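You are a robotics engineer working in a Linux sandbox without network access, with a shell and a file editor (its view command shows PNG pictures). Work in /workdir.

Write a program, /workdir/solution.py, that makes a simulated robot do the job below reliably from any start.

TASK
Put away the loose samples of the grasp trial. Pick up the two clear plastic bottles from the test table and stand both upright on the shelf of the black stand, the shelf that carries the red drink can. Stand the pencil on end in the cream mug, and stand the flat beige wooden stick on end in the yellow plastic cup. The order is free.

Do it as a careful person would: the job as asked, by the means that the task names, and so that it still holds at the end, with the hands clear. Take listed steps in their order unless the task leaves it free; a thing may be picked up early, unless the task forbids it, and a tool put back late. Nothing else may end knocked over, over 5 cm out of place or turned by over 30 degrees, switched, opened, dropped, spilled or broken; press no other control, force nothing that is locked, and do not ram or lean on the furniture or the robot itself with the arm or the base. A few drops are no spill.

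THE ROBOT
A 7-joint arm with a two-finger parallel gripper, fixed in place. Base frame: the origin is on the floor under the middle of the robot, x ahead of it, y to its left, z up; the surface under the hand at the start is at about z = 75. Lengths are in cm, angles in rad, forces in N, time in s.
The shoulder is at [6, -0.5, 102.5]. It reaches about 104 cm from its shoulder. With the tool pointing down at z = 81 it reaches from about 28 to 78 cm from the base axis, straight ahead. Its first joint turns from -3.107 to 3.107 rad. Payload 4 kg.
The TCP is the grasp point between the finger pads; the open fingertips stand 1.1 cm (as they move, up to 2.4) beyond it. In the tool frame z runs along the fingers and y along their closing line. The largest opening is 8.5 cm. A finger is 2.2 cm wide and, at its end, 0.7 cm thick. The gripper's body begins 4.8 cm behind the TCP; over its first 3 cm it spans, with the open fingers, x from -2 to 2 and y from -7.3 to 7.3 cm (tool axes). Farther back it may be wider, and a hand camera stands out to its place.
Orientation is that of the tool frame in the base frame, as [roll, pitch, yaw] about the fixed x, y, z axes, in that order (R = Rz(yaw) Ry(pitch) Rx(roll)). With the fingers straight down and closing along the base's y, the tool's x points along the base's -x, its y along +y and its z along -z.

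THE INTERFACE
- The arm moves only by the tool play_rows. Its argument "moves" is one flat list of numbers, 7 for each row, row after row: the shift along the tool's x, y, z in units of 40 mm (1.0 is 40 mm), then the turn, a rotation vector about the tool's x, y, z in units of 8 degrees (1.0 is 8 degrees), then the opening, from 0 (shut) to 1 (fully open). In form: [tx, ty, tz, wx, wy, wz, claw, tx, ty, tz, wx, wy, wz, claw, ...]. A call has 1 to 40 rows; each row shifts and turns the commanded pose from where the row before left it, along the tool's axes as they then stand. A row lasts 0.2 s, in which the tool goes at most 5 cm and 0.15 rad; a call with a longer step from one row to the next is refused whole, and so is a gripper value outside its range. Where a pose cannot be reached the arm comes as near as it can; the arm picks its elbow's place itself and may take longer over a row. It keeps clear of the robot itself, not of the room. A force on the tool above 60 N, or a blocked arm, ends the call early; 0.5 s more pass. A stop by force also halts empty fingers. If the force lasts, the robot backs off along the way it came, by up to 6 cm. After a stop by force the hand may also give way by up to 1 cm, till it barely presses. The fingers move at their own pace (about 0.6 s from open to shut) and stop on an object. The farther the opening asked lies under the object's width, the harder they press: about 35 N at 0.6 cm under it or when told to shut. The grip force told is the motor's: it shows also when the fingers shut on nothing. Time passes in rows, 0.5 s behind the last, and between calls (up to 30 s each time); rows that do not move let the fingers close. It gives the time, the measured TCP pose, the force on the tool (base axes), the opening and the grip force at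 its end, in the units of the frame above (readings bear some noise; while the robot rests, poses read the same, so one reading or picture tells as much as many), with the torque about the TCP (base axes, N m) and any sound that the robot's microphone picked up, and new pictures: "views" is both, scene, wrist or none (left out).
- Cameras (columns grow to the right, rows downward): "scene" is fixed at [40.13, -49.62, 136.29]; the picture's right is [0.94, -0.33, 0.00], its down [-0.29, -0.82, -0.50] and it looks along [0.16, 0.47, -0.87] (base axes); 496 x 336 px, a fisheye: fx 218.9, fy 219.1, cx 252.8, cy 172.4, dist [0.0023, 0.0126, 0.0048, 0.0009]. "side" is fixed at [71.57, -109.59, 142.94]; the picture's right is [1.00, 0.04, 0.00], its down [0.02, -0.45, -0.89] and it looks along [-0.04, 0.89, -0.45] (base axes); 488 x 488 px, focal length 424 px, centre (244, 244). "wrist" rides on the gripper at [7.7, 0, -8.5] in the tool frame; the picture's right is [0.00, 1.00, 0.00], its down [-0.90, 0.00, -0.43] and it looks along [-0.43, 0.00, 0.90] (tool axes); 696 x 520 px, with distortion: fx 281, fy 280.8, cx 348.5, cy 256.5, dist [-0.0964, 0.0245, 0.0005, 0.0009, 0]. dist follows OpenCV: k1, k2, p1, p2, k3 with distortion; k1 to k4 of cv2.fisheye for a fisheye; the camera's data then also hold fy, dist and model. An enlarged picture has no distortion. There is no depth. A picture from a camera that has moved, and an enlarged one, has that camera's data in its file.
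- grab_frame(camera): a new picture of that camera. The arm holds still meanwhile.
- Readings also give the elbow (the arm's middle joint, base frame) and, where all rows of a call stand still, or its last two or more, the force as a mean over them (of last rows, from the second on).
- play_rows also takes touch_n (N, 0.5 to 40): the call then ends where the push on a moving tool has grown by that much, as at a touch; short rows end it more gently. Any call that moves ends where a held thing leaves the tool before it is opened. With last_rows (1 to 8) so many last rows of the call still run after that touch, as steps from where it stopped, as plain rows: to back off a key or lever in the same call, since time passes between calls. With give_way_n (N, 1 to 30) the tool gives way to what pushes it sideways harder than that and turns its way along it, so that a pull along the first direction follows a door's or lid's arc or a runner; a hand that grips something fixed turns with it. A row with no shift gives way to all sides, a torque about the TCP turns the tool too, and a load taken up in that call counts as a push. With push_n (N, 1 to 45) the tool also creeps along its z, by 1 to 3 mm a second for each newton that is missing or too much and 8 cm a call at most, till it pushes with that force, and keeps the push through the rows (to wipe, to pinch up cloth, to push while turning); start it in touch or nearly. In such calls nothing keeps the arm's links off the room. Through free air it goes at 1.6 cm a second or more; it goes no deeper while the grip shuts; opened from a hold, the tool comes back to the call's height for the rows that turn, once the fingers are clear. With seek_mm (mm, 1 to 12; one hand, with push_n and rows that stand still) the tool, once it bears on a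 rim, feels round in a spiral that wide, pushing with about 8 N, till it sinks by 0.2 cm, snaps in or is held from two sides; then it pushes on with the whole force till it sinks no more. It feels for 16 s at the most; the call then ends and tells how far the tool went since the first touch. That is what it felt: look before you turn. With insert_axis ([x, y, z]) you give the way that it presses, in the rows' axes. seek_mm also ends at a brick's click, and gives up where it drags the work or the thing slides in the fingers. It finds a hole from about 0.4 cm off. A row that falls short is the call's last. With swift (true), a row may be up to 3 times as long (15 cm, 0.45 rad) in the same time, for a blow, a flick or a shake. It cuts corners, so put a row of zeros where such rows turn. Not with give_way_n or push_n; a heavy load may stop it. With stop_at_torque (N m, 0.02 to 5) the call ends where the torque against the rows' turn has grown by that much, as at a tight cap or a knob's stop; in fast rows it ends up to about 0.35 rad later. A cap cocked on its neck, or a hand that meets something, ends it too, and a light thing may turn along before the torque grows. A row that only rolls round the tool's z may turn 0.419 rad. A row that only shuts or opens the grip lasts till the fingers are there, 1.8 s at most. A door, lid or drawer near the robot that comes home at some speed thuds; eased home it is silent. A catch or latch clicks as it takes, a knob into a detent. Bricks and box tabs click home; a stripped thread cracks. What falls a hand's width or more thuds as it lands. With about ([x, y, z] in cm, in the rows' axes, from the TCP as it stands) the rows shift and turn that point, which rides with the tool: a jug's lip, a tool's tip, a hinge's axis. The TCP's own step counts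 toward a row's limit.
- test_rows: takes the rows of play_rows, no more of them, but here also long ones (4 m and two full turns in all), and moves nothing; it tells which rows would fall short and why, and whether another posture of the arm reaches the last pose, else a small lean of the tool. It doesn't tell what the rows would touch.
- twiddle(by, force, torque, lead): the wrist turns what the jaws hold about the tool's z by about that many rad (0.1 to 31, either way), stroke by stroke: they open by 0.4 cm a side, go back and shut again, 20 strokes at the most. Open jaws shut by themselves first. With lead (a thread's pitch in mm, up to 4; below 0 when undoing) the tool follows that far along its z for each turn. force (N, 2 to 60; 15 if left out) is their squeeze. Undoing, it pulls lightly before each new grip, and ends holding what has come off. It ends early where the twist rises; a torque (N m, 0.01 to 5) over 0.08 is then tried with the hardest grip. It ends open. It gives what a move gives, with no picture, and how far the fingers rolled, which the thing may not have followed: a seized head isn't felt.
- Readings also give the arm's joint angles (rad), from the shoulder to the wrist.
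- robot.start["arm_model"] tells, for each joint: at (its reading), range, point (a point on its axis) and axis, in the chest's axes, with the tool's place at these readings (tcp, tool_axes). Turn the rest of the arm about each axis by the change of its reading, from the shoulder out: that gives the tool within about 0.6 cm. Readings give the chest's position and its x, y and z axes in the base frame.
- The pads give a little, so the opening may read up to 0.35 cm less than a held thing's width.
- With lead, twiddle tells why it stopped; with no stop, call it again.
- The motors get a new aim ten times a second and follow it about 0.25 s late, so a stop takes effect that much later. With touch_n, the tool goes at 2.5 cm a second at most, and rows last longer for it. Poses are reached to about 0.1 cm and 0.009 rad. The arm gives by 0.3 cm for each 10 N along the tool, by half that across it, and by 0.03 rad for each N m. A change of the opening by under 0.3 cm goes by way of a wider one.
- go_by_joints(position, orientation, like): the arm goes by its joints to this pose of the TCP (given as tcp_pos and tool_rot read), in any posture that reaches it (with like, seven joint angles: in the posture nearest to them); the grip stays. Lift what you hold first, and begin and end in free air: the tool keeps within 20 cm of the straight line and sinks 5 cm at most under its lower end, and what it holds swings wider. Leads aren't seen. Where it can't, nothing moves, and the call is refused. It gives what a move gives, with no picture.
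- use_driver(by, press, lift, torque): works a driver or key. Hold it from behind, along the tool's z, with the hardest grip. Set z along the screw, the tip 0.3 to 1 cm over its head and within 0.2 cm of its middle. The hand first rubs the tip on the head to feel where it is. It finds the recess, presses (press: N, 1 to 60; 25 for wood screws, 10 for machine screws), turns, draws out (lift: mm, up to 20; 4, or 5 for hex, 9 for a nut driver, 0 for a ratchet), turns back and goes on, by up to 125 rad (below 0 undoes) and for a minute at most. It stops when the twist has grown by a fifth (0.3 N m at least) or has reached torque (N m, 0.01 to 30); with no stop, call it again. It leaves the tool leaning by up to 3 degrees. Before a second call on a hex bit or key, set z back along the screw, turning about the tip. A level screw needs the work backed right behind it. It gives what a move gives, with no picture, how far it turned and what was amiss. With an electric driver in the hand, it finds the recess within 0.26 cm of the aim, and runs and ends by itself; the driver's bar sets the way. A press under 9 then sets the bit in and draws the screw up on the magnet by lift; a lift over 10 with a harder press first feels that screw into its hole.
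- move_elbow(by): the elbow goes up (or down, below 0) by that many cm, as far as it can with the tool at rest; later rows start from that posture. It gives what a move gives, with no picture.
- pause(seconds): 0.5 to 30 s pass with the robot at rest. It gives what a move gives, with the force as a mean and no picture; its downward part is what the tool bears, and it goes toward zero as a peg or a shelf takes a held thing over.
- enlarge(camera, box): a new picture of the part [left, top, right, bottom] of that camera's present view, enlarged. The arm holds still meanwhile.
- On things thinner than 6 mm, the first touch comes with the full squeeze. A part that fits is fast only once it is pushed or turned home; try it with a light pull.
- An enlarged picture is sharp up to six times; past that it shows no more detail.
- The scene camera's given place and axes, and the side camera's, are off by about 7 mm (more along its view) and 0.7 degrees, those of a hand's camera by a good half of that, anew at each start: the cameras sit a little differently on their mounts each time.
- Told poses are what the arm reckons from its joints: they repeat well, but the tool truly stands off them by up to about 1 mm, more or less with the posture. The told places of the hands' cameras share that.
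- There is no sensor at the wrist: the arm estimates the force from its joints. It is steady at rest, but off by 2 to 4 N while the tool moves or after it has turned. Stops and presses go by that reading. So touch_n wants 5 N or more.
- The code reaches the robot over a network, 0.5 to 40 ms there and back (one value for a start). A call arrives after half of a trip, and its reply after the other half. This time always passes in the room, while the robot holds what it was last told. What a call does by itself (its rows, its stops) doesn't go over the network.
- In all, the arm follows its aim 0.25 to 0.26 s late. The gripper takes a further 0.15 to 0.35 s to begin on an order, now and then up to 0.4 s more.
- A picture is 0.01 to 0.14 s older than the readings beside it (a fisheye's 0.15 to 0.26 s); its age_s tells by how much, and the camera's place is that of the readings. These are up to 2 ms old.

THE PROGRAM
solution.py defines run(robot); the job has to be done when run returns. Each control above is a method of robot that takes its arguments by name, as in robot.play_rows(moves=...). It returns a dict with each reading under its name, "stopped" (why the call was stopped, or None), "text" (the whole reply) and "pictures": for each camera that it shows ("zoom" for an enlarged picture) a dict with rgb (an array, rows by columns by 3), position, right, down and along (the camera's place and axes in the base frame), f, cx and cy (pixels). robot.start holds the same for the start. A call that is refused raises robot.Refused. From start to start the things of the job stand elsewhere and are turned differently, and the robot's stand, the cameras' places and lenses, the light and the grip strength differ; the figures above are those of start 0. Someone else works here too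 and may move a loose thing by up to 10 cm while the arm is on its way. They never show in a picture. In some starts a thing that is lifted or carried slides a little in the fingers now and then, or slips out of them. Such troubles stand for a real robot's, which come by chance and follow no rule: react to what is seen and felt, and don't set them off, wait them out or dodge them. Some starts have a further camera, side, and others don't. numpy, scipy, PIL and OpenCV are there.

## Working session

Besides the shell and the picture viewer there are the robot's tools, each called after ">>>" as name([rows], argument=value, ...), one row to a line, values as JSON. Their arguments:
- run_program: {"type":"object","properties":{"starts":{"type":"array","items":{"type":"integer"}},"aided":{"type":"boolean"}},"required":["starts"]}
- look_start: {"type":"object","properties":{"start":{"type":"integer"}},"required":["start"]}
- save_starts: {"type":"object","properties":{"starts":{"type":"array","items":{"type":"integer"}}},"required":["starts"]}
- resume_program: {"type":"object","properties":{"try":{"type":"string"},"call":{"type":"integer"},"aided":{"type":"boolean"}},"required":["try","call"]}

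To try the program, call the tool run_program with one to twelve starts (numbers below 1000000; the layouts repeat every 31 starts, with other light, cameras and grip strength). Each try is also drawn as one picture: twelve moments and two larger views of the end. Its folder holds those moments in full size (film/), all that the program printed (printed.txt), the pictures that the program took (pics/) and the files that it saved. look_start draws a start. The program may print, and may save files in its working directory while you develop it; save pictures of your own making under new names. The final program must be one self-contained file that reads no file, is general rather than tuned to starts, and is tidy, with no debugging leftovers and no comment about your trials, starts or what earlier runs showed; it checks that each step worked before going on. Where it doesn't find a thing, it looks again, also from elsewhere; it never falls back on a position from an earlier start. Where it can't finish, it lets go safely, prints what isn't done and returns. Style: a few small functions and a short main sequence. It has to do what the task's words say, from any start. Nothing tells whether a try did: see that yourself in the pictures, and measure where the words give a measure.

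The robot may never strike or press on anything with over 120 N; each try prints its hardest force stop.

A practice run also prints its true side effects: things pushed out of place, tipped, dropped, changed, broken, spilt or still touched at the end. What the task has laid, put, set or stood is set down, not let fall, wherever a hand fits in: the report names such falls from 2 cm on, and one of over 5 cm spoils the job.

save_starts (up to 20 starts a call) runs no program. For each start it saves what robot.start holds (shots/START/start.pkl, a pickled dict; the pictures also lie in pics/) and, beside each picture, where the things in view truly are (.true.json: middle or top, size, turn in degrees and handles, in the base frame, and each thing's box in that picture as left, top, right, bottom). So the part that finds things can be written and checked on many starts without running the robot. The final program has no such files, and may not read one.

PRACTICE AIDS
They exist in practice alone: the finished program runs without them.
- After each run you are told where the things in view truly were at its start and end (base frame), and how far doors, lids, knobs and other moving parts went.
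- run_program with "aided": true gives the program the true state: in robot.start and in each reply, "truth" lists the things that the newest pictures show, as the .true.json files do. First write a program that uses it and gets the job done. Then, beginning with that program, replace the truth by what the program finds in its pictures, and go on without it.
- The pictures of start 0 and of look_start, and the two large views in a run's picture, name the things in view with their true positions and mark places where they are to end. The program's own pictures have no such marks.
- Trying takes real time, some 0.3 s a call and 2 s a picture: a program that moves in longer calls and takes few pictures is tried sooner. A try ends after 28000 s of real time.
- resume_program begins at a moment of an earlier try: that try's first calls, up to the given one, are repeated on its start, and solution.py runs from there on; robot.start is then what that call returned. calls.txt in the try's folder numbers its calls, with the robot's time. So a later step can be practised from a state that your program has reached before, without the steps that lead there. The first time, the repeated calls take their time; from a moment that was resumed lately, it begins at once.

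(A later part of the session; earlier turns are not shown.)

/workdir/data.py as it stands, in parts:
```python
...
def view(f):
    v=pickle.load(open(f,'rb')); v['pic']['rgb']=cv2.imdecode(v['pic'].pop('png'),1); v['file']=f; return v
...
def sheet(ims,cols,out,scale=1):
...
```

View /workdir/pics/a.png

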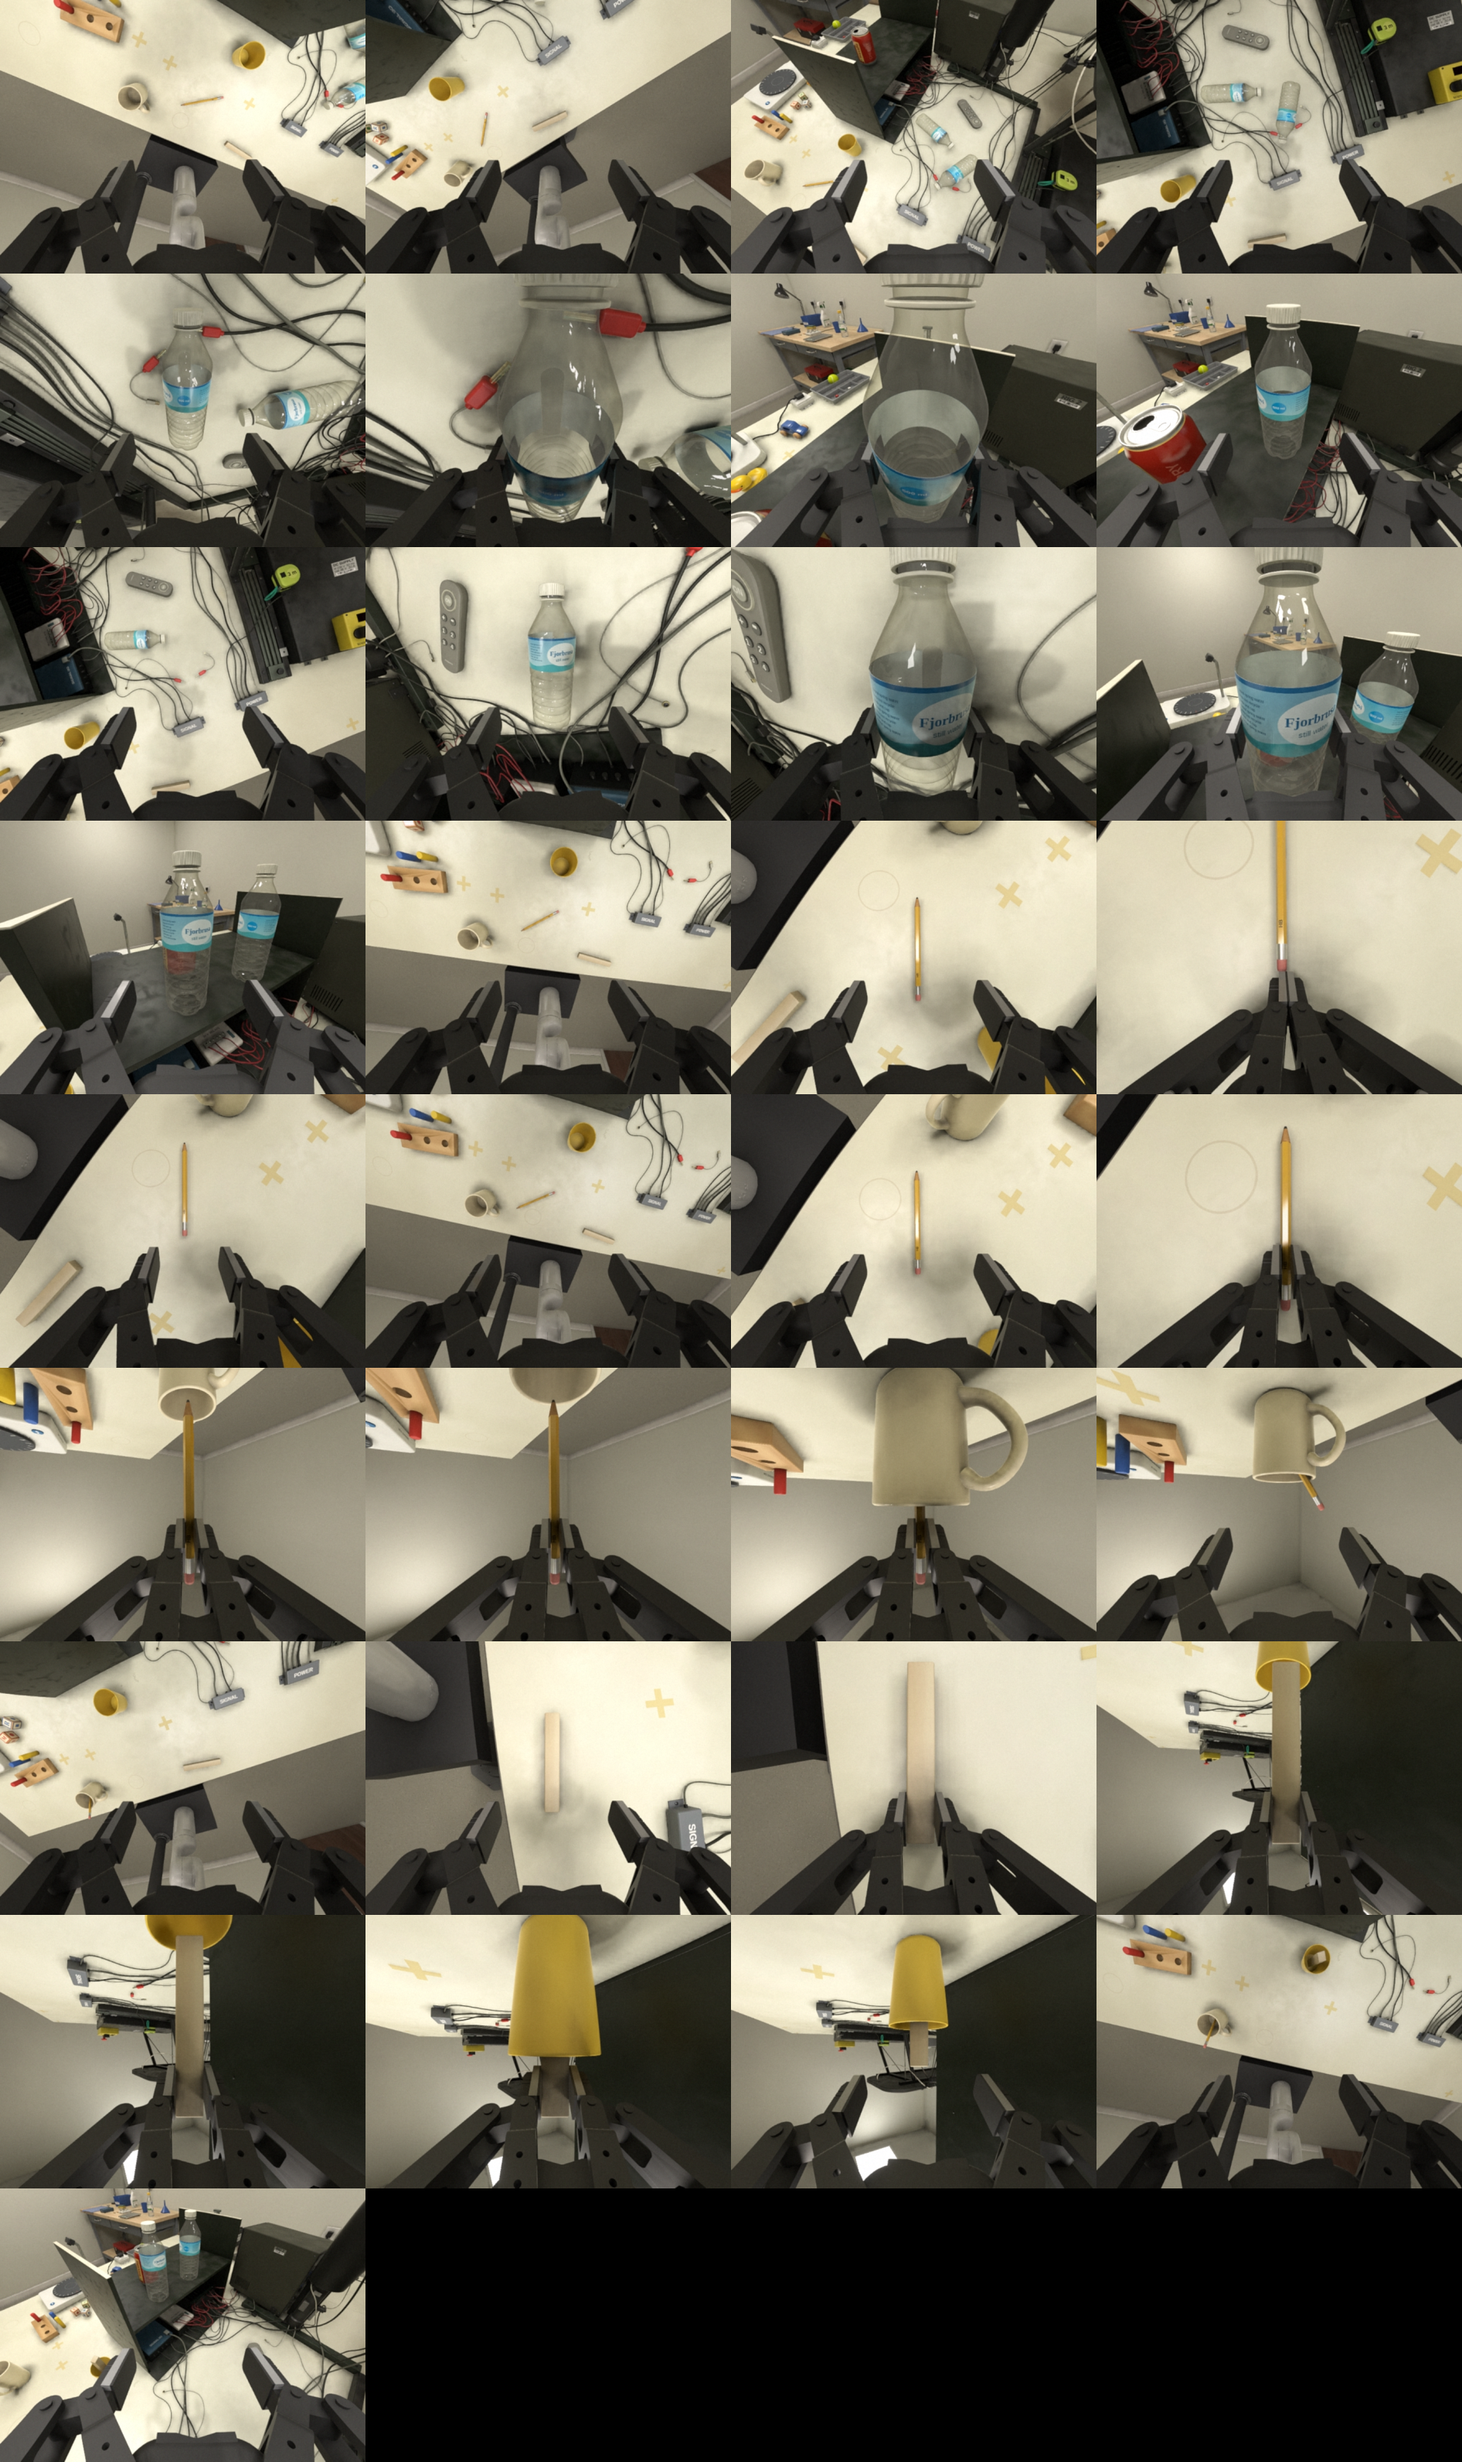

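```bash
cd /workdir && ls -la && cat parts/a_motion.py
```

```text
total 80
drwxr-xr-x  7 agent agent  4096 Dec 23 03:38 .
drwxr-xr-x 22 root  root   4096 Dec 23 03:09 ..
-rw-r--r--  1 agent agent  1253 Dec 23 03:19 cam.py
-rw-r--r--  1 agent agent   692 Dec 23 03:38 data.py
-rw-r--r--  1 agent agent  1346 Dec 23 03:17 kin.py
drwxr-xr-x  2 agent agent  4096 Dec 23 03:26 parts
drwxr-xr-x  2 agent agent  4096 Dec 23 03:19 pics
drwxr-xr-x 15 agent agent  4096 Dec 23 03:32 runs
drwxr-xr-x 42 agent agent  4096 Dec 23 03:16 shots
-rw-r--r--  1 agent agent 21537 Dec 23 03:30 solution.py
drwxr-xr-x  3 agent agent  4096 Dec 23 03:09 start0
-rw-r--r--  1 agent agent   633 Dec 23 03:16 summ.py
-rw-r--r--  1 agent agent   946 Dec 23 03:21 t_kin.py
-rw-r--r--  1 agent agent  1640 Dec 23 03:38 t_place.py
-rw-r--r--  1 agent agent   503 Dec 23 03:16 tools.py
"""Put away the grasp samples: bottles onto the shelf, pencil into the mug, stick into the cup.

Lengths are in cm and poses are 4x4 matrices in the base frame. A sample's own frame has its
origin in its middle and its z along its length, towards the end that is to be on top.
"""
from collections import namedtuple

import cv2
import numpy as np
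from scipy import ndimage, optimize
from scipy.sparse.csgraph import shortest_path
from scipy.spatial.transform import Rotation

UP = np.array([0.0, 0.0, 1.0])
TABLE = 75.0

Sample = namedtuple("Sample", "name length width height")
Vessel = namedtuple("Vessel", "name height radius foot_radius floor")
BOTTLE = Sample("bottle", 20.3, 6.4, 6.2)
PENCIL = Sample("pencil", 15.7, 0.85, 0.9)
STICK = Sample("stick", 14.6, 2.2, 1.8)
MUG = Vessel("mug", 9.5, 3.9, 3.7, 1.0)
CUP = Vessel("cup", 10.0, 3.6, 2.7, 0.7)
SHELF, WALL_TOP, STAND_DEPTH, STAND_LENGTH = TABLE + 25.6, TABLE + 41.3, 30.0, 52.2
CAN_HEIGHT, CAN_RADIUS = 12.2, 3.3

UPPER_ARM, FOREARM, HAND, FULL_OPENING = 42.07, 31.44, 30.95, 8.5

# An obstacle: a rectangle with a rounded margin, solid from the floor up to its top.
Prism = namedtuple("Prism", "centre top radius heading half", defaults=(0.0, 0.0, (0.0, 0.0)))


class Setback(Exception):
    """A step did not work out, so that the state of things has to be looked at anew."""


# ---------------------------------------------------------------- geometry

def unit(v):
    return v / np.linalg.norm(v, axis=-1, keepdims=True)


def pose(position=(0, 0, 0), z=UP, x=(1, 0, 0)):
    """The pose with this z axis, and its x axis as near as can be to the one given."""
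    z = unit(np.asarray(z, float))
    y = unit(np.cross(z, x))
    return np.vstack([np.column_stack([np.cross(y, z), y, z, position]), [0, 0, 0, 1]])


def turn(axis, degrees):
    result = np.eye(4)
    result[:3, :3] = Rotation.from_euler(axis, degrees, degrees=True).as_matrix()
    return result


def shift(x=0.0, y=0.0, z=0.0):
    result = np.eye(4)
    result[:3, 3] = x, y, z
    return result


def apply(frame, points):
    return np.asarray(points) @ frame[:3, :3].T + frame[:3, 3]


def distance(prism, points):
    """How far the points are outside the prism (below zero inside it)."""
    offset = points[..., 0] - prism.centre[0] + 1j * (points[..., 1] - prism.centre[1])
    offset = offset * np.exp(-1j * prism.heading)
    beyond = abs(offset.real) - prism.half[0], abs(offset.imag) - prism.half[1]

    def combined(a, b):
        return np.hypot(a.clip(0), b.clip(0)) + np.maximum(a, b).clip(None, 0)
    return combined(combined(*beyond) - prism.radius, points[..., 2] - prism.top)


def fingertip(opening):
    """How far the fingertips stand beyond the TCP."""
    return np.interp(opening, [0, 3, 5, 6.4, FULL_OPENING], [2.4, 2.35, 2.1, 1.8, 1.1])


def hand_balls(opening, sample=None, in_hand=None):
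    """Balls (x, y, z, radius in the tool frame) that cover the hand and what it holds."""
    half, tip = opening / 2, fingertip(opening)
    balls = [(8.1, 0, -9.8, 2), (-4.1, 0, -10.1, 2.3)] + [(0, 0, -z, 4) for z in range(8, 29, 4)]
    for side in (-1, 1):
        balls += [(0, side * (half + 0.4), tip - 1, 1.2), (0, side * (half + 0.5), tip - 3, 1.3),
                  (0, side * (half + 1.6), tip - 5, 1.8), (0, side * 5, -7.5, 2.2),
                  (5.7, side * 2.7, -15, 2.5)]
    if sample:
        reach = (sample.length - sample.width / 2) / 2
        balls += [(*apply(in_hand, UP * z), sample.width / 2)
                  for z in np.linspace(-reach, reach, 7)]
    return np.array(balls)


# ---------------------------------------------------------------- planning

class Planner:
    """Chooses postures and paths of the arm that keep clear of obstacles."""

    SWIVELS = np.radians(np.arange(-75, 76, 15))

    def __init__(self, start):
        joints = np.array(start["arm_model"]["point"]) + start["chest position"]
        self.shoulder = np.append(joints[0, :2], joints[1, 2])
        self.low, self.high = np.array(start["arm_model"]["range"]).T
        self.mast = Prism(self.shoulder + (-11, 18, 0), 165, 7)
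        self.random = np.random.default_rng(0)

    def forward(self, q):
        """Elbow, wrist, TCP and tool axes for each row of joint angles."""
        upper = Rotation.from_euler("ZYZ", q[:, :3] * (1, 1, -1))
        fore = upper * Rotation.from_euler("Y", q[:, 3:4])
        axes = (fore * Rotation.from_euler("ZYZ", q[:, 4:] * (-1, 1, -1) + UP * np.pi)).as_matrix()
        elbow = self.shoulder + upper.apply(UP) * UPPER_ARM
        wrist = elbow + fore.apply(UP) * FOREARM
        return elbow, wrist, wrist + axes[:, :, 2] * HAND, axes

    def postures(self, poses):
        """Joint angles for each pose, by elbow swivel and wrist flip; nan when out of reach."""
        poses = poses[:, None]
        wrist = poses[..., :3, 3] - poses[..., :3, 2] * HAND - self.shoulder
        span = np.linalg.norm(wrist, axis=-1, keepdims=True)
        along = (span ** 2 + UPPER_ARM ** 2 - FOREARM ** 2) / (2 * span)
        left = unit(np.cross(UP, wrist))
        out = (np.cos(self.SWIVELS)[:, None] * np.cross(wrist / span, left)
               + np.sin(self.SWIVELS)[:, None] * left)
        elbow = wrist / span * along + out * np.sqrt((UPPER_ARM ** 2 - along ** 2).clip(0))
        hinge = np.cross(out, wrist / span)
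        upper, fore = (np.stack([np.cross(hinge, z), hinge, z], -1)
                       for z in (unit(elbow), unit(wrist - elbow)))

        def angles(m):
            return np.stack([np.arctan2(m[..., 1, 2], m[..., 0, 2]),
                             np.arccos(m[..., 2, 2].clip(-1, 1)),
                             np.arctan2(m[..., 2, 1], -m[..., 2, 0])], -1)
        bend = np.arccos((upper[..., 2] * fore[..., 2]).sum(-1, keepdims=True).clip(-1, 1))
        hand = angles(fore.swapaxes(-1, -2) @ poses[..., :3, :3]) * (-1, 1, -1) + UP * np.pi
        q = np.concatenate([angles(upper) * (1, 1, -1), bend, hand], -1)
        q = np.concatenate([q, q * (1, 1, 1, 1, 1, -1, 1) + (0, 0, 0, 0, np.pi, 0, np.pi)], 1)
        return np.where(span < UPPER_ARM + FOREARM, (q + np.pi) % (2 * np.pi) - np.pi, np.nan)

    def clearance(self, q, balls, obstacles):
        """For each posture, the gap to each obstacle, to the robot itself and to the table."""
        elbow, wrist, tcp, axes = self.forward(q)
        steps = np.linspace(0, 1, 7)[:, None]
        forearm = elbow[:, None] + steps * (wrist - elbow)[:, None]
        upper_arm = self.shoulder + (1.4 * steps - 0.4) * (elbow - self.shoulder)[:, None]
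        points = np.concatenate([tcp[:, None] + balls[:, :3] @ axes.swapaxes(1, 2), forearm], 1)
        radii = np.append(balls[:, 3], np.linspace(7, 6, 7))
        gaps = [(distance(prism, points) - radii).min(1) for prism in [self.mast, *obstacles]]
        gaps.append(np.linalg.norm(upper_arm - tcp[:, None], axis=2).min(1) - 18)
        gaps.append((distance(Prism(self.shoulder, self.shoulder[2] + 8, 6), points) - radii).min(1))
        bulky = np.append(balls[:, 2] < -7, np.ones(7, bool))
        gaps.append((points[:, bulky, 2] - radii[bulky]).min(1) - TABLE - 2)
        return np.transpose(gaps)

    def rate(self, strokes, balls, obstacles, near):
        """The cost of each stroke (a row of poses), and the best posture to begin it in."""
        strokes = np.array(strokes)
        q = self.postures(strokes.reshape(-1, 4, 4)).reshape(*strokes.shape[:2], -1, 7)
        q = q.swapaxes(1, 2)
        slack = np.minimum(q - self.low, self.high - q).min((2, 3))
        usable = (slack > 0.08) & (abs(np.diff(q, axis=2)).max((2, 3), initial=0) < 1)
        cost = np.full(usable.shape, np.inf)
        if usable.any():
            gap = self.clearance(q[usable].reshape(-1, 7), balls, obstacles)
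            gap = gap.reshape(usable.sum(), strokes.shape[1], -1).min(1)
            cost[usable] = np.where(gap > 0.4, 6 / gap.clip(0.4, 6) - 1, np.inf).sum(1)
            cost[usable] += 0.3 / slack[usable].clip(0, 0.5)
            cost[usable] += 0.15 * np.linalg.norm(q[usable][:, 0] - near, axis=1)
            cost[usable] += np.interp(q[usable][..., 5].min(1), [-0.5, 0, 0.5], [2, 4, 0])
            cost += 0.5 * np.tile(self.SWIVELS, 2) ** 2
        return cost.min(1), q[np.arange(len(q)), cost.argmin(1), 0]

    def path(self, start, goal, balls, obstacles):
        """Postures from start to goal with free straight legs between them (a lazy roadmap)."""
        ends = np.array([start, goal])
        obstacles = [*obstacles, Prism((0, 0), TABLE + 4, 300)]
        end_gaps = self.clearance(ends, balls, obstacles) - 0.3
        end_tcps = self.forward(ends)[2]

        def free(q):
            away = abs(q[:, None] - ends).max(2)
            wanted = (end_gaps + 5 * away[..., None]).min(1).clip(None, 4)
            tcp = self.forward(q)[2]
            over_table = tcp[:, 0] > min(end_tcps[:, 0].min() - 2, 28)
            return (self.clearance(q, balls, obstacles) > wanted).all(1) & over_table

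        for spread in (0.25, 0.4, 0.6):
            nodes = start + self.random.random((250, 1)) * (goal - start)
            nodes += self.random.normal(0, spread, nodes.shape)
            nodes = nodes.clip(self.low + 0.15, self.high - 0.15)
            nodes = np.vstack([ends, nodes[free(nodes)]])
            marks = np.hstack([nodes, self.forward(nodes)[2] / 12])
            lengths = np.linalg.norm(marks[:, None] - marks, axis=2) ** 1.1 + 0.1
            for _ in range(500):
                towards = shortest_path(lengths, indices=1, return_predecessors=True)[1]
                if towards[0] < 0:
                    break
                route = [0]
                while route[-1] != 1:
                    a, b = route[-1], towards[route[-1]]
                    if not free(np.linspace(nodes[a], nodes[b], 50)).all():
                        lengths[a, b] = lengths[b, a] = 0
                        break
                    route.append(b)
                else:
                    return nodes[route]
        raise Setback("no free path for the arm")


# ---------------------------------------------------------------- moving

class Arm:
    """The robot's controls, in terms of poses."""

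    def __init__(self, robot):
        self.robot, self.planner = robot, Planner(robot.start)
        self.opening = FULL_OPENING
        self.read(robot.start)

    def read(self, reply):
        self.tool = shift(*reply["tcp_pos"])
        self.tool[:3, :3] = Rotation.from_euler("xyz", reply["tool_rot"]).as_matrix()
        self.joints = np.array(reply["joint angles"])
        self.width = reply["gripper_width"]
        self.force = np.array(reply["contact_force"])
        return reply["stopped"]

    def grip(self, opening):
        self.opening = opening
        self.read(self.robot.play_rows(moves=[0] * 6 + [opening / FULL_OPENING]))

    def line(self, goal, speed=8.0, **options):
        """Go straight to a pose at about that speed (cm/s); tells why it stopped, if it did."""
        way = goal[:3, 3] - self.tool[:3, 3]
        spin = Rotation.from_matrix(self.tool[:3, :3].T @ goal[:3, :3]).as_rotvec()
        count = min(40, 1 + int(max(np.linalg.norm(way) * 5 / speed, np.linalg.norm(spin) / 0.08)))
        axes = self.tool[:3, :3] @ Rotation.from_rotvec(np.outer(range(count), spin / count)).as_matrix()
        rows = [[*(way @ a / count / 4), *(np.degrees(spin) / count / 8), self.opening / FULL_OPENING]
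                for a in axes]
        return self.read(self.robot.play_rows(moves=np.ravel(rows).tolist(), **options))

    def swing(self, start, goal):
        """Go by the joints, in pieces short enough for the tool to keep near its straight line."""
        _, _, tcp, axes = self.planner.forward(np.linspace(start, goal, 11))
        bulge = np.linalg.norm(tcp - np.linspace(tcp[0], tcp[-1], 11), axis=1).max()
        if bulge > 12 or tcp[:, 2].min() < min(tcp[0, 2], tcp[-1, 2]) - 3:
            self.swing(start, (start + goal) / 2)
            self.swing((start + goal) / 2, goal)
            return
        stopped = self.read(self.robot.go_by_joints(
            position=tcp[-1].tolist(), like=goal.tolist(),
            orientation=Rotation.from_matrix(axes[-1]).as_euler("xyz").tolist()))
        if stopped:
            raise Setback(f"the arm stopped on its way: {stopped}")

    def travel(self, posture, balls, obstacles):
        path = self.planner.path(self.joints, posture, balls, obstacles)
        for start, goal in zip(path, path[1:]):
            self.swing(start, goal)

    def begin(self, strokes, balls, obstacles, penalties=0.0):
        """Travel to the first pose of the best of these strokes, and return its index."""
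        costs, postures = self.planner.rate(strokes, balls, obstacles, self.joints)
        best = np.argmin(costs + penalties)
        if not np.isfinite((costs + penalties)[best]):
            raise Setback("no clear posture reaches there")
        self.travel(postures[best], balls, obstacles)
        return best
```

```bash
cd /workdir && cat parts/aided.py && cat data.py cam.py tools.py && nproc && free -g
```

```text
np.set_printoptions(precision=2,suppress=True,linewidth=150)
TRUTH={}
NAMES={'bottle':'water bottle','pencil':'pencil','stick':'wooden spacer','mug':'mug','cup':'plastic cup'}
_read=Arm.read
def true_axis(t):
    y,ti=np.radians(t['yaw']),np.radians(t['tilt'])
    if t['name']=='water bottle': return np.array([np.sin(y)*np.sin(ti),-np.cos(y)*np.sin(ti),np.cos(ti)])
    return np.array([np.cos(y),np.sin(y),0])
def read(self,reply):
    r=_read(self,reply)
    new={}
    for t in reply.get('truth',[]): new.setdefault(t['name'],[]).append(t)
    for n in NAMES.values():
        for t in new.get(n,[]):
            near=np.linalg.norm(t['centre']-self.tool[:3,3])<9 and n not in ('mug','plastic cup')
            moved=n in TRUTH and min(np.linalg.norm(np.subtract(t['centre'],o['centre'])) for o in TRUTH[n])>0.3
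            if near or moved:
                print('   t=%.1f'%reply['clock'],'' if near else 'MOVED',n,t['centre'],t['yaw'],t['tilt'],t['foot_top_z'],'inhand',apply(np.linalg.inv(self.tool),t['centre']),'w',self.width,reply['gripper_force'],'F',self.force)
    TRUTH.update(new)
    if r or 'sound' in reply['text'] or 'heard' in reply['text']: print('   STOP',r,reply.get('heard'))
    return r
Arm.read=read

_swing=Arm.swing
def swing(self,a,b,n=0):
    try: _swing(self,a,b)
    except self.robot.Refused as e:
        t=self.planner.forward(np.linspace(self.joints,b,7))[2]
        print('REFUSED',e,self.joints,b,'\n',t.T)
        if n>2: raise Setback('refused')
        a=self.joints
        swing(self,a,(a+b)/2,n+1); swing(self,(a+b)/2,b,n+1)
Arm.swing=swing
import pickle
LOG=[]
def refresh(arm,tag=''):
    r=arm.robot.play_rows(moves=[0]*6+[arm.opening/FULL_OPENING],views='wrist'); arm.read(r)
    p=dict(r['pictures']['wrist']); p['png']=cv2.imencode('.png',p.pop('rgb'))[1]
    LOG.append(dict(tag=tag,pic=p,tool=arm.tool,width=arm.width,truth=r['truth'],known=dict(TRUTH),clock=r['clock']))
    pickle.dump(LOG[-1],open('v%03d_%s.pkl'%(len(LOG),tag),'wb'))

def obstacles(skip=None):
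    c=np.array(TRUTH['black stand'][0]['centre'])[:2]-(96.7,12.5)
    obs=[Prism(c+(70.65,15),WALL_TOP,0,0,(.65,15)),Prism(c+(96.7,15),SHELF,0,0,(26,15)),Prism(c+(107,-84),125,0,0,(30,30)),Prism(c+(82,-86),88,0,0,(30,30)),Prism(c+(88.2,13.3),SHELF+CAN_HEIGHT,3.3)]
    for n in ('mug','plastic cup','water bottle'):
        for t in TRUTH[n]:
            if skip is not None and np.linalg.norm((t['centre']-skip)[:2])<2: continue
            if n=='water bottle' and t['tilt']>45:
                a=true_axis(t); obs.append(Prism(t['centre'],t['centre'][2]+3.2,3.2,np.arctan2(a[1],a[0]),(7,0)))
            else: obs.append(Prism(t['centre'],t['foot_top_z'][1]+(0 if n=='water bottle' else 6),{'mug':5.8,'plastic cup':3.7}.get(n,3.2)))
    return obs

def hold_of(sample,lean,side,at,depth):
    return shift(z=at)@turn('y',lean)@pose(z=(1,0,0),x=side*UP)@shift(z=-depth)


def table_view(az):
    return shift(6)@turn('z',az)@pose((40,0,122),(0,0,-1),(1,0,0))
def corner(): return np.array(TRUTH['black stand'][0]['centre'])[:2]-(96.7,12.5)+(70.65,0)
def go_view(arm,T,tag):
    arm.begin([[T]],hand_balls(8.5),obstacles()); refresh(arm,tag)

def do_bottle(arm,k):
    go_view(arm,pose((60,-35,118),(.45,-.15,-1),(1,-.4,0)),'bottles')
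    for _ in range(3):
        t=min([t for t in TRUTH['water bottle'] if t['centre'][2]<90],key=lambda t:np.hypot(*t['centre'][:2]))
        B=pose(t['centre'],true_axis(t),-UP)
        opts=[(lean,roll) for lean in (0,10,15) for roll in range(-35,36,5)]
        holds=[hold_of(BOTTLE,l,1,0,np.interp(abs(r),[15,30],[0,.9])) for l,r in opts]
        G=[B@turn('z',r)@h for (l,r),h in zip(opts,holds)]
        i=arm.begin([[g@shift(z=-12),g] for g in G],hand_balls(8.5),obstacles(B[:3,3]),np.array([(r/15)**2+l/15 for l,r in opts]))
        refresh(arm,'hover_bottle')
        if any(np.linalg.norm(u['centre']-B[:3,3])<.5 for u in TRUTH['water bottle']): break
    print('grasp',opts[i],arm.joints)
    arm.grip(7.8 if abs(opts[i][1])>20 else 8.5)
    arm.line(G[i],2.5,touch_n=8); print(arm.tool[:3,3]-G[i][:3,3],arm.joints)
    arm.grip(5.5); refresh(arm,'shut_bottle')
    if not any(np.linalg.norm(u['centre']-arm.tool[:3,3])<2 for u in TRUTH['water bottle']):
        arm.grip(8); arm.line(G[i]@shift(z=-12)); raise Setback('missed')
    if arm.line(shift(z=4)@G[i]@shift(z=-9)): raise Setback('lost')
    hold=holds[i]
    c=corner()
    obs=obstacles(arm.tool[:3,3]); S=[];pen=[]
    for a in np.arange(8,32,1.5):
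        for d in (5,6.5,8,11):
            spot=np.array([*(c+(a,d)),SHELF+10.15]); gap=min(distance(o,spot[None])[0] for o in obs)-3.2
            if gap<1.5: continue
            for h in range(0,100,10):
                F=shift(*spot)@turn('z',h)@hold
                S.append([shift(z=5)@F,F,F@shift(z=-5),F@shift(z=-10)]); pen.append(6/min(gap,6)+abs(a-(24,13)[k])*.3)
    cost,q=arm.planner.rate(S,hand_balls(8.5),obs,arm.joints); j=np.argmin(cost+pen); print('place',cost[j],pen[j],S[j][1][:3,3],S[j][1][:3,2],q[j])
    assert np.isfinite(cost[j])
    arm.travel(q[j],hand_balls(6.4,BOTTLE,np.linalg.inv(hold)),obs); refresh(arm,'held_bottle')
    arm.line(shift(z=1.5)@S[j][1],2.5,touch_n=6) or arm.line(shift(z=-1.5)@S[j][1],1,touch_n=6)
    print('touch',arm.tool[:3,3]-S[j][1][:3,3])
    arm.grip(8.5); arm.line(S[j][3]); refresh(arm,'placed_bottle')

def do_stick(arm,sample,vessel):
    t=TRUTH[NAMES[sample.name]][0]
    go_view(arm,table_view(np.degrees(np.arctan2(t['centre'][1],t['centre'][0]))*.7),'table')
    for _ in range(3):
        t=TRUTH[NAMES[sample.name]][0]
        opts=[(e,l,s) for e in (1,-1) for l in (15,25,35) for s in (-1,)]
        at=vessel.height+2.2-vessel.floor-sample.length/2
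        holds=[hold_of(sample,l,s,at,fingertip(sample.width)-(sample.height/2-.15-1.1*np.sin(np.radians(l)))/np.cos(np.radians(l))) for e,l,s in opts]
        G=[pose((*t['centre'][:2],TABLE+sample.height/2),e*true_axis(t),-UP)@h for (e,l,s),h in zip(opts,holds)]
        i=arm.begin([[shift(z=10)@g,g] for g in G],hand_balls(5),obstacles(),np.array([abs(l-25)/20+(s>0)*2 for e,l,s in opts]))
        refresh(arm,'hover_'+sample.name)
        if np.linalg.norm(np.subtract(TRUTH[NAMES[sample.name]][0]['centre'],t['centre']))<.5: break
    print('grasp',opts[i],arm.joints)
    arm.grip(sample.width+2.5)
    arm.line(shift(z=1.5)@G[i],2.5,touch_n=8) or arm.line(G[i],1,touch_n=6); print(arm.tool[:3,3]-G[i][:3,3],arm.joints)
    arm.grip(0); refresh(arm,'shut_'+sample.name)
    if arm.width<.4 or np.linalg.norm(np.subtract(TRUTH[NAMES[sample.name]][0]['centre'],t['centre']))>1:
        arm.grip(5); arm.line(shift(z=12)@G[i]); raise Setback('missed')
    if arm.line(shift(z=12)@G[i]): raise Setback('lost')
    def centre():
        t=TRUTH[NAMES[vessel.name]][0]; c=np.array(t['centre'])
        return c-1.9*true_axis(t)*(vessel is MUG),c
    balls=hand_balls(2,sample,np.linalg.inv(holds[i]))
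    for _ in range(3):
        c,c0=centre(); obs=obstacles(c0); S=[]
        for h in range(-180,180,15):
            F=shift(*c[:2],TABLE+vessel.floor+sample.length/2)@turn('z',h)
            S.append([F@shift(-7,0,13)@holds[i],shift(z=13)@F@holds[i],F@holds[i],F@holds[i]@shift(z=-7)])
        cost,q=arm.planner.rate(S,hand_balls(5),obs,arm.joints); j=np.argmin(cost); print('place',cost[j],S[j][2][:3,3],S[j][2][:3,2],q[j])
        assert np.isfinite(cost[j])
        arm.travel(q[j],balls,obs+[Prism(c,85,4)]); refresh(arm,'held_'+sample.name)
        if np.linalg.norm(centre()[0]-c)>.5: continue
        arm.line(shift(z=-2)@S[j][1]); refresh(arm,'over_'+sample.name)
        if np.linalg.norm(centre()[0]-c)<.5: break
    arm.line(shift(z=1.5)@S[j][2],2.5,touch_n=6) or arm.line(shift(z=-1)@S[j][2],1,touch_n=5)
    print('touch',arm.tool[:3,3]-S[j][2][:3,3]); refresh(arm,'in_'+sample.name)
    arm.grip(sample.width+3); arm.line(S[j][3]); arm.grip(8.5); refresh(arm,'placed_'+sample.name)

def run(robot):
    arm=Arm(robot)
    TRUTH.setdefault('mug',[]);TRUTH.setdefault('plastic cup',[]);TRUTH.setdefault('water bottle',[])
    for az in (25,-35): go_view(arm,table_view(az),'table')
    go_view(arm,pose((52,-30,127),(.7,.35,-.6),UP),'stand')
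    for job in [lambda:do_bottle(arm,0),lambda:do_bottle(arm,1),lambda:do_stick(arm,PENCIL,MUG),lambda:do_stick(arm,STICK,CUP)]:
        for _ in range(3):
            try: job(); break
            except Exception as e: print('FAIL',repr(e)); refresh(arm,'fail'); arm.grip(8.5)
    go_view(arm,table_view(15),'endtable')
    go_view(arm,pose((*(corner()+(-5,-22)),120),(.7,.6,-.4),UP),'endstand')
import pickle,glob,cv2,numpy as np
def view(f):
    v=pickle.load(open(f,'rb')); v['pic']['rgb']=cv2.imdecode(v['pic'].pop('png'),1); v['file']=f; return v
def files(tag,run='*'): return sorted(glob.glob(f'runs/{run}/v*_{tag}.pkl'))
def sheet(ims,cols,out,scale=1):
    ims=[cv2.resize(m,None,fx=scale,fy=scale,interpolation=cv2.INTER_AREA if scale<1 else cv2.INTER_CUBIC) for m in ims]
    h=max(m.shape[0] for m in ims); w=max(m.shape[1] for m in ims)
    S=np.zeros((h*((len(ims)+cols-1)//cols),w*cols,3),'u1')
    for i,m in enumerate(ims):
        if m.ndim==2: m=np.dstack([m]*3)
        S[i//cols*h:i//cols*h+m.shape[0],i%cols*w:i%cols*w+m.shape[1]]=m
    cv2.imwrite(out,S[...,::-1])
import json,cv2,numpy as np
def load(path):
    c=json.load(open(path.replace('.png','.json')))
    for k in ('position','right','down','along'): c[k]=np.array(c[k])
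    c['rgb']=cv2.imread(path)[...,::-1].copy(); return c
def project(c,P):
    P=np.asarray(P,float)-c['position']; z=np.maximum(P@c['along'],1e-3)
    x,y=P@c['right']/z,P@c['down']/z
    k1,k2,p1,p2=c.get('dist',[0]*5)[:4]; r2=x*x+y*y; s=1+k1*r2+k2*r2*r2
    return np.stack([c['cx']+c['f']*(x*s+2*p1*x*y+p2*(r2+2*x*x)),c['cy']+c.get('fy',c['f'])*(y*s+p1*(r2+2*y*y)+2*p2*x*y)],-1)
def ray(c,uv):
    K=np.array([[c['f'],0,c['cx']],[0,c.get('fy',c['f']),c['cy']],[0,0,1]])
    x,y=cv2.undistortPoints(np.array([[uv]],float),K,np.array(c.get('dist',[0]*5),float))[0,0]
    d=x*c['right']+y*c['down']+c['along']; return d/np.linalg.norm(d)
def at(c,uv,z):
    d=ray(c,uv); return c['position']+d*(z-c['position'][2])/d[2]
def tri(obs):
    A=0;b=0
    for c,uv in obs:
        d=ray(c,uv);M=np.eye(3)-np.outer(d,d);A=A+M;b=b+M@c['position']
    return np.linalg.solve(A,b)
def ortho(c,z,x0,x1,y0,y1,s=.1):
    Y,X=np.meshgrid(np.arange(y1,y0,-s),np.arange(x1,x0,-s))
    m=project(c,np.stack([X,Y,X*0+z],-1)).astype('f4')
    return cv2.remap(c['rgb'],m[...,0],m[...,1],cv2.INTER_LINEAR)
from PIL import Image
def sheet(files,cols,out,scale=1):
    ims=[Image.open(f) for f in files]
    w,h=ims[0].size; w=int(w*scale);h=int(h*scale)
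    S=Image.new('RGB',(w*cols,h*((len(ims)+cols-1)//cols)))
    for i,m in enumerate(ims):
        s=min(w/m.size[0],h/m.size[1])
        S.paste(m.resize((int(m.size[0]*s),int(m.size[1]*s)),Image.LANCZOS),(i%cols*w,i//cols*h))
    S.save(out)
if __name__=='__main__':
    import sys
    sheet(sys.argv[4:],int(sys.argv[2]),sys.argv[1],float(sys.argv[3]))
2
               total        used        free      shared  buff/cache   available
Mem:               3           0           3           0           0           3
Swap:              0           0           0
```

View /workdir/start0/pics/000_side.png

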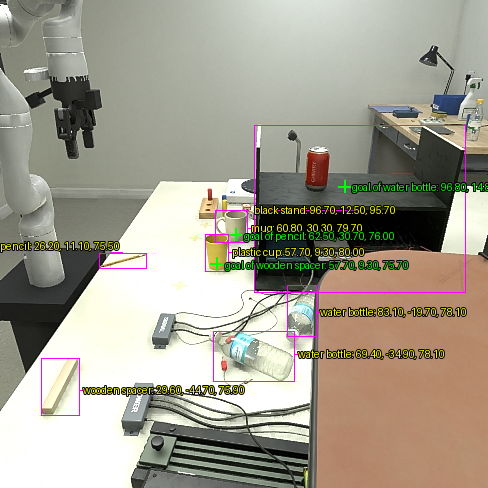

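```bash
cd /workdir && ls runs runs/008_start5 && python3 -c "
from data import *
fs=sorted(glob.glob('runs/008_start5/v*.pkl'))
sheet([view(f)['pic']['rgb'] for f in fs[:6]],2,'pics/s.png',1)
v=view(fs[0]); print({k:x for k,x in v['pic'].items() if k!='rgb'}); print(v['truth'][0])
"
```

```text
runs:
003_start0
004_start0
005_start0
006_start0
007_start0
008_start1
008_start10
008_start16
008_start2
008_start3
008_start4
008_start5
008_start6

runs/008_start5:
calls.txt
film
film.png
pics
printed.txt
solution.py
v001_table.pkl
v002_table.pkl
v003_stand.pkl
v004_bottles.pkl
v005_hover_bottle.pkl
v006_shut_bottle.pkl
v007_held_bottle.pkl
v008_placed_bottle.pkl
v009_bottles.pkl
v010_hover_bottle.pkl
v011_shut_bottle.pkl
v012_held_bottle.pkl
v013_placed_bottle.pkl
v014_table.pkl
v015_hover_pencil.pkl
v016_shut_pencil.pkl
v017_fail.pkl
v018_table.pkl
v019_hover_pencil.pkl
v020_shut_pencil.pkl
v021_held_pencil.pkl
v022_over_pencil.pkl
v023_in_pencil.pkl
v024_placed_pencil.pkl
v025_table.pkl
v026_hover_stick.pkl
v027_shut_stick.pkl
v028_held_stick.pkl
v029_over_stick.pkl
v030_in_stick.pkl
v031_placed_stick.pkl
v032_endtable.pkl
v033_endstand.pkl
{'position': array([ 49.34,  20.09, 130.44]), 'right': array([ 0.427 , -0.9043, -0.0038]), 'down': array([-0.8146, -0.3866,  0.4323]), 'along': array([-0.3923, -0.1815, -0.9017]), 'f': 281.0, 'cx': 348.5, 'cy': 256.5, 'fy': 280.8, 'dist': array([-0.0964,  0.0245,  0.0005,  0.0009,  0.    ]), 'model': 'radial', 'age_s': 0.039}
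{'name': 'water bottle', 'centre': [69.4, -39.9, 78.1], 'size': [6.4, 6.4, 20.3], 'yaw': -121.0, 'tilt': 90, 'foot_top_z': [74.2, 82.0]}
```

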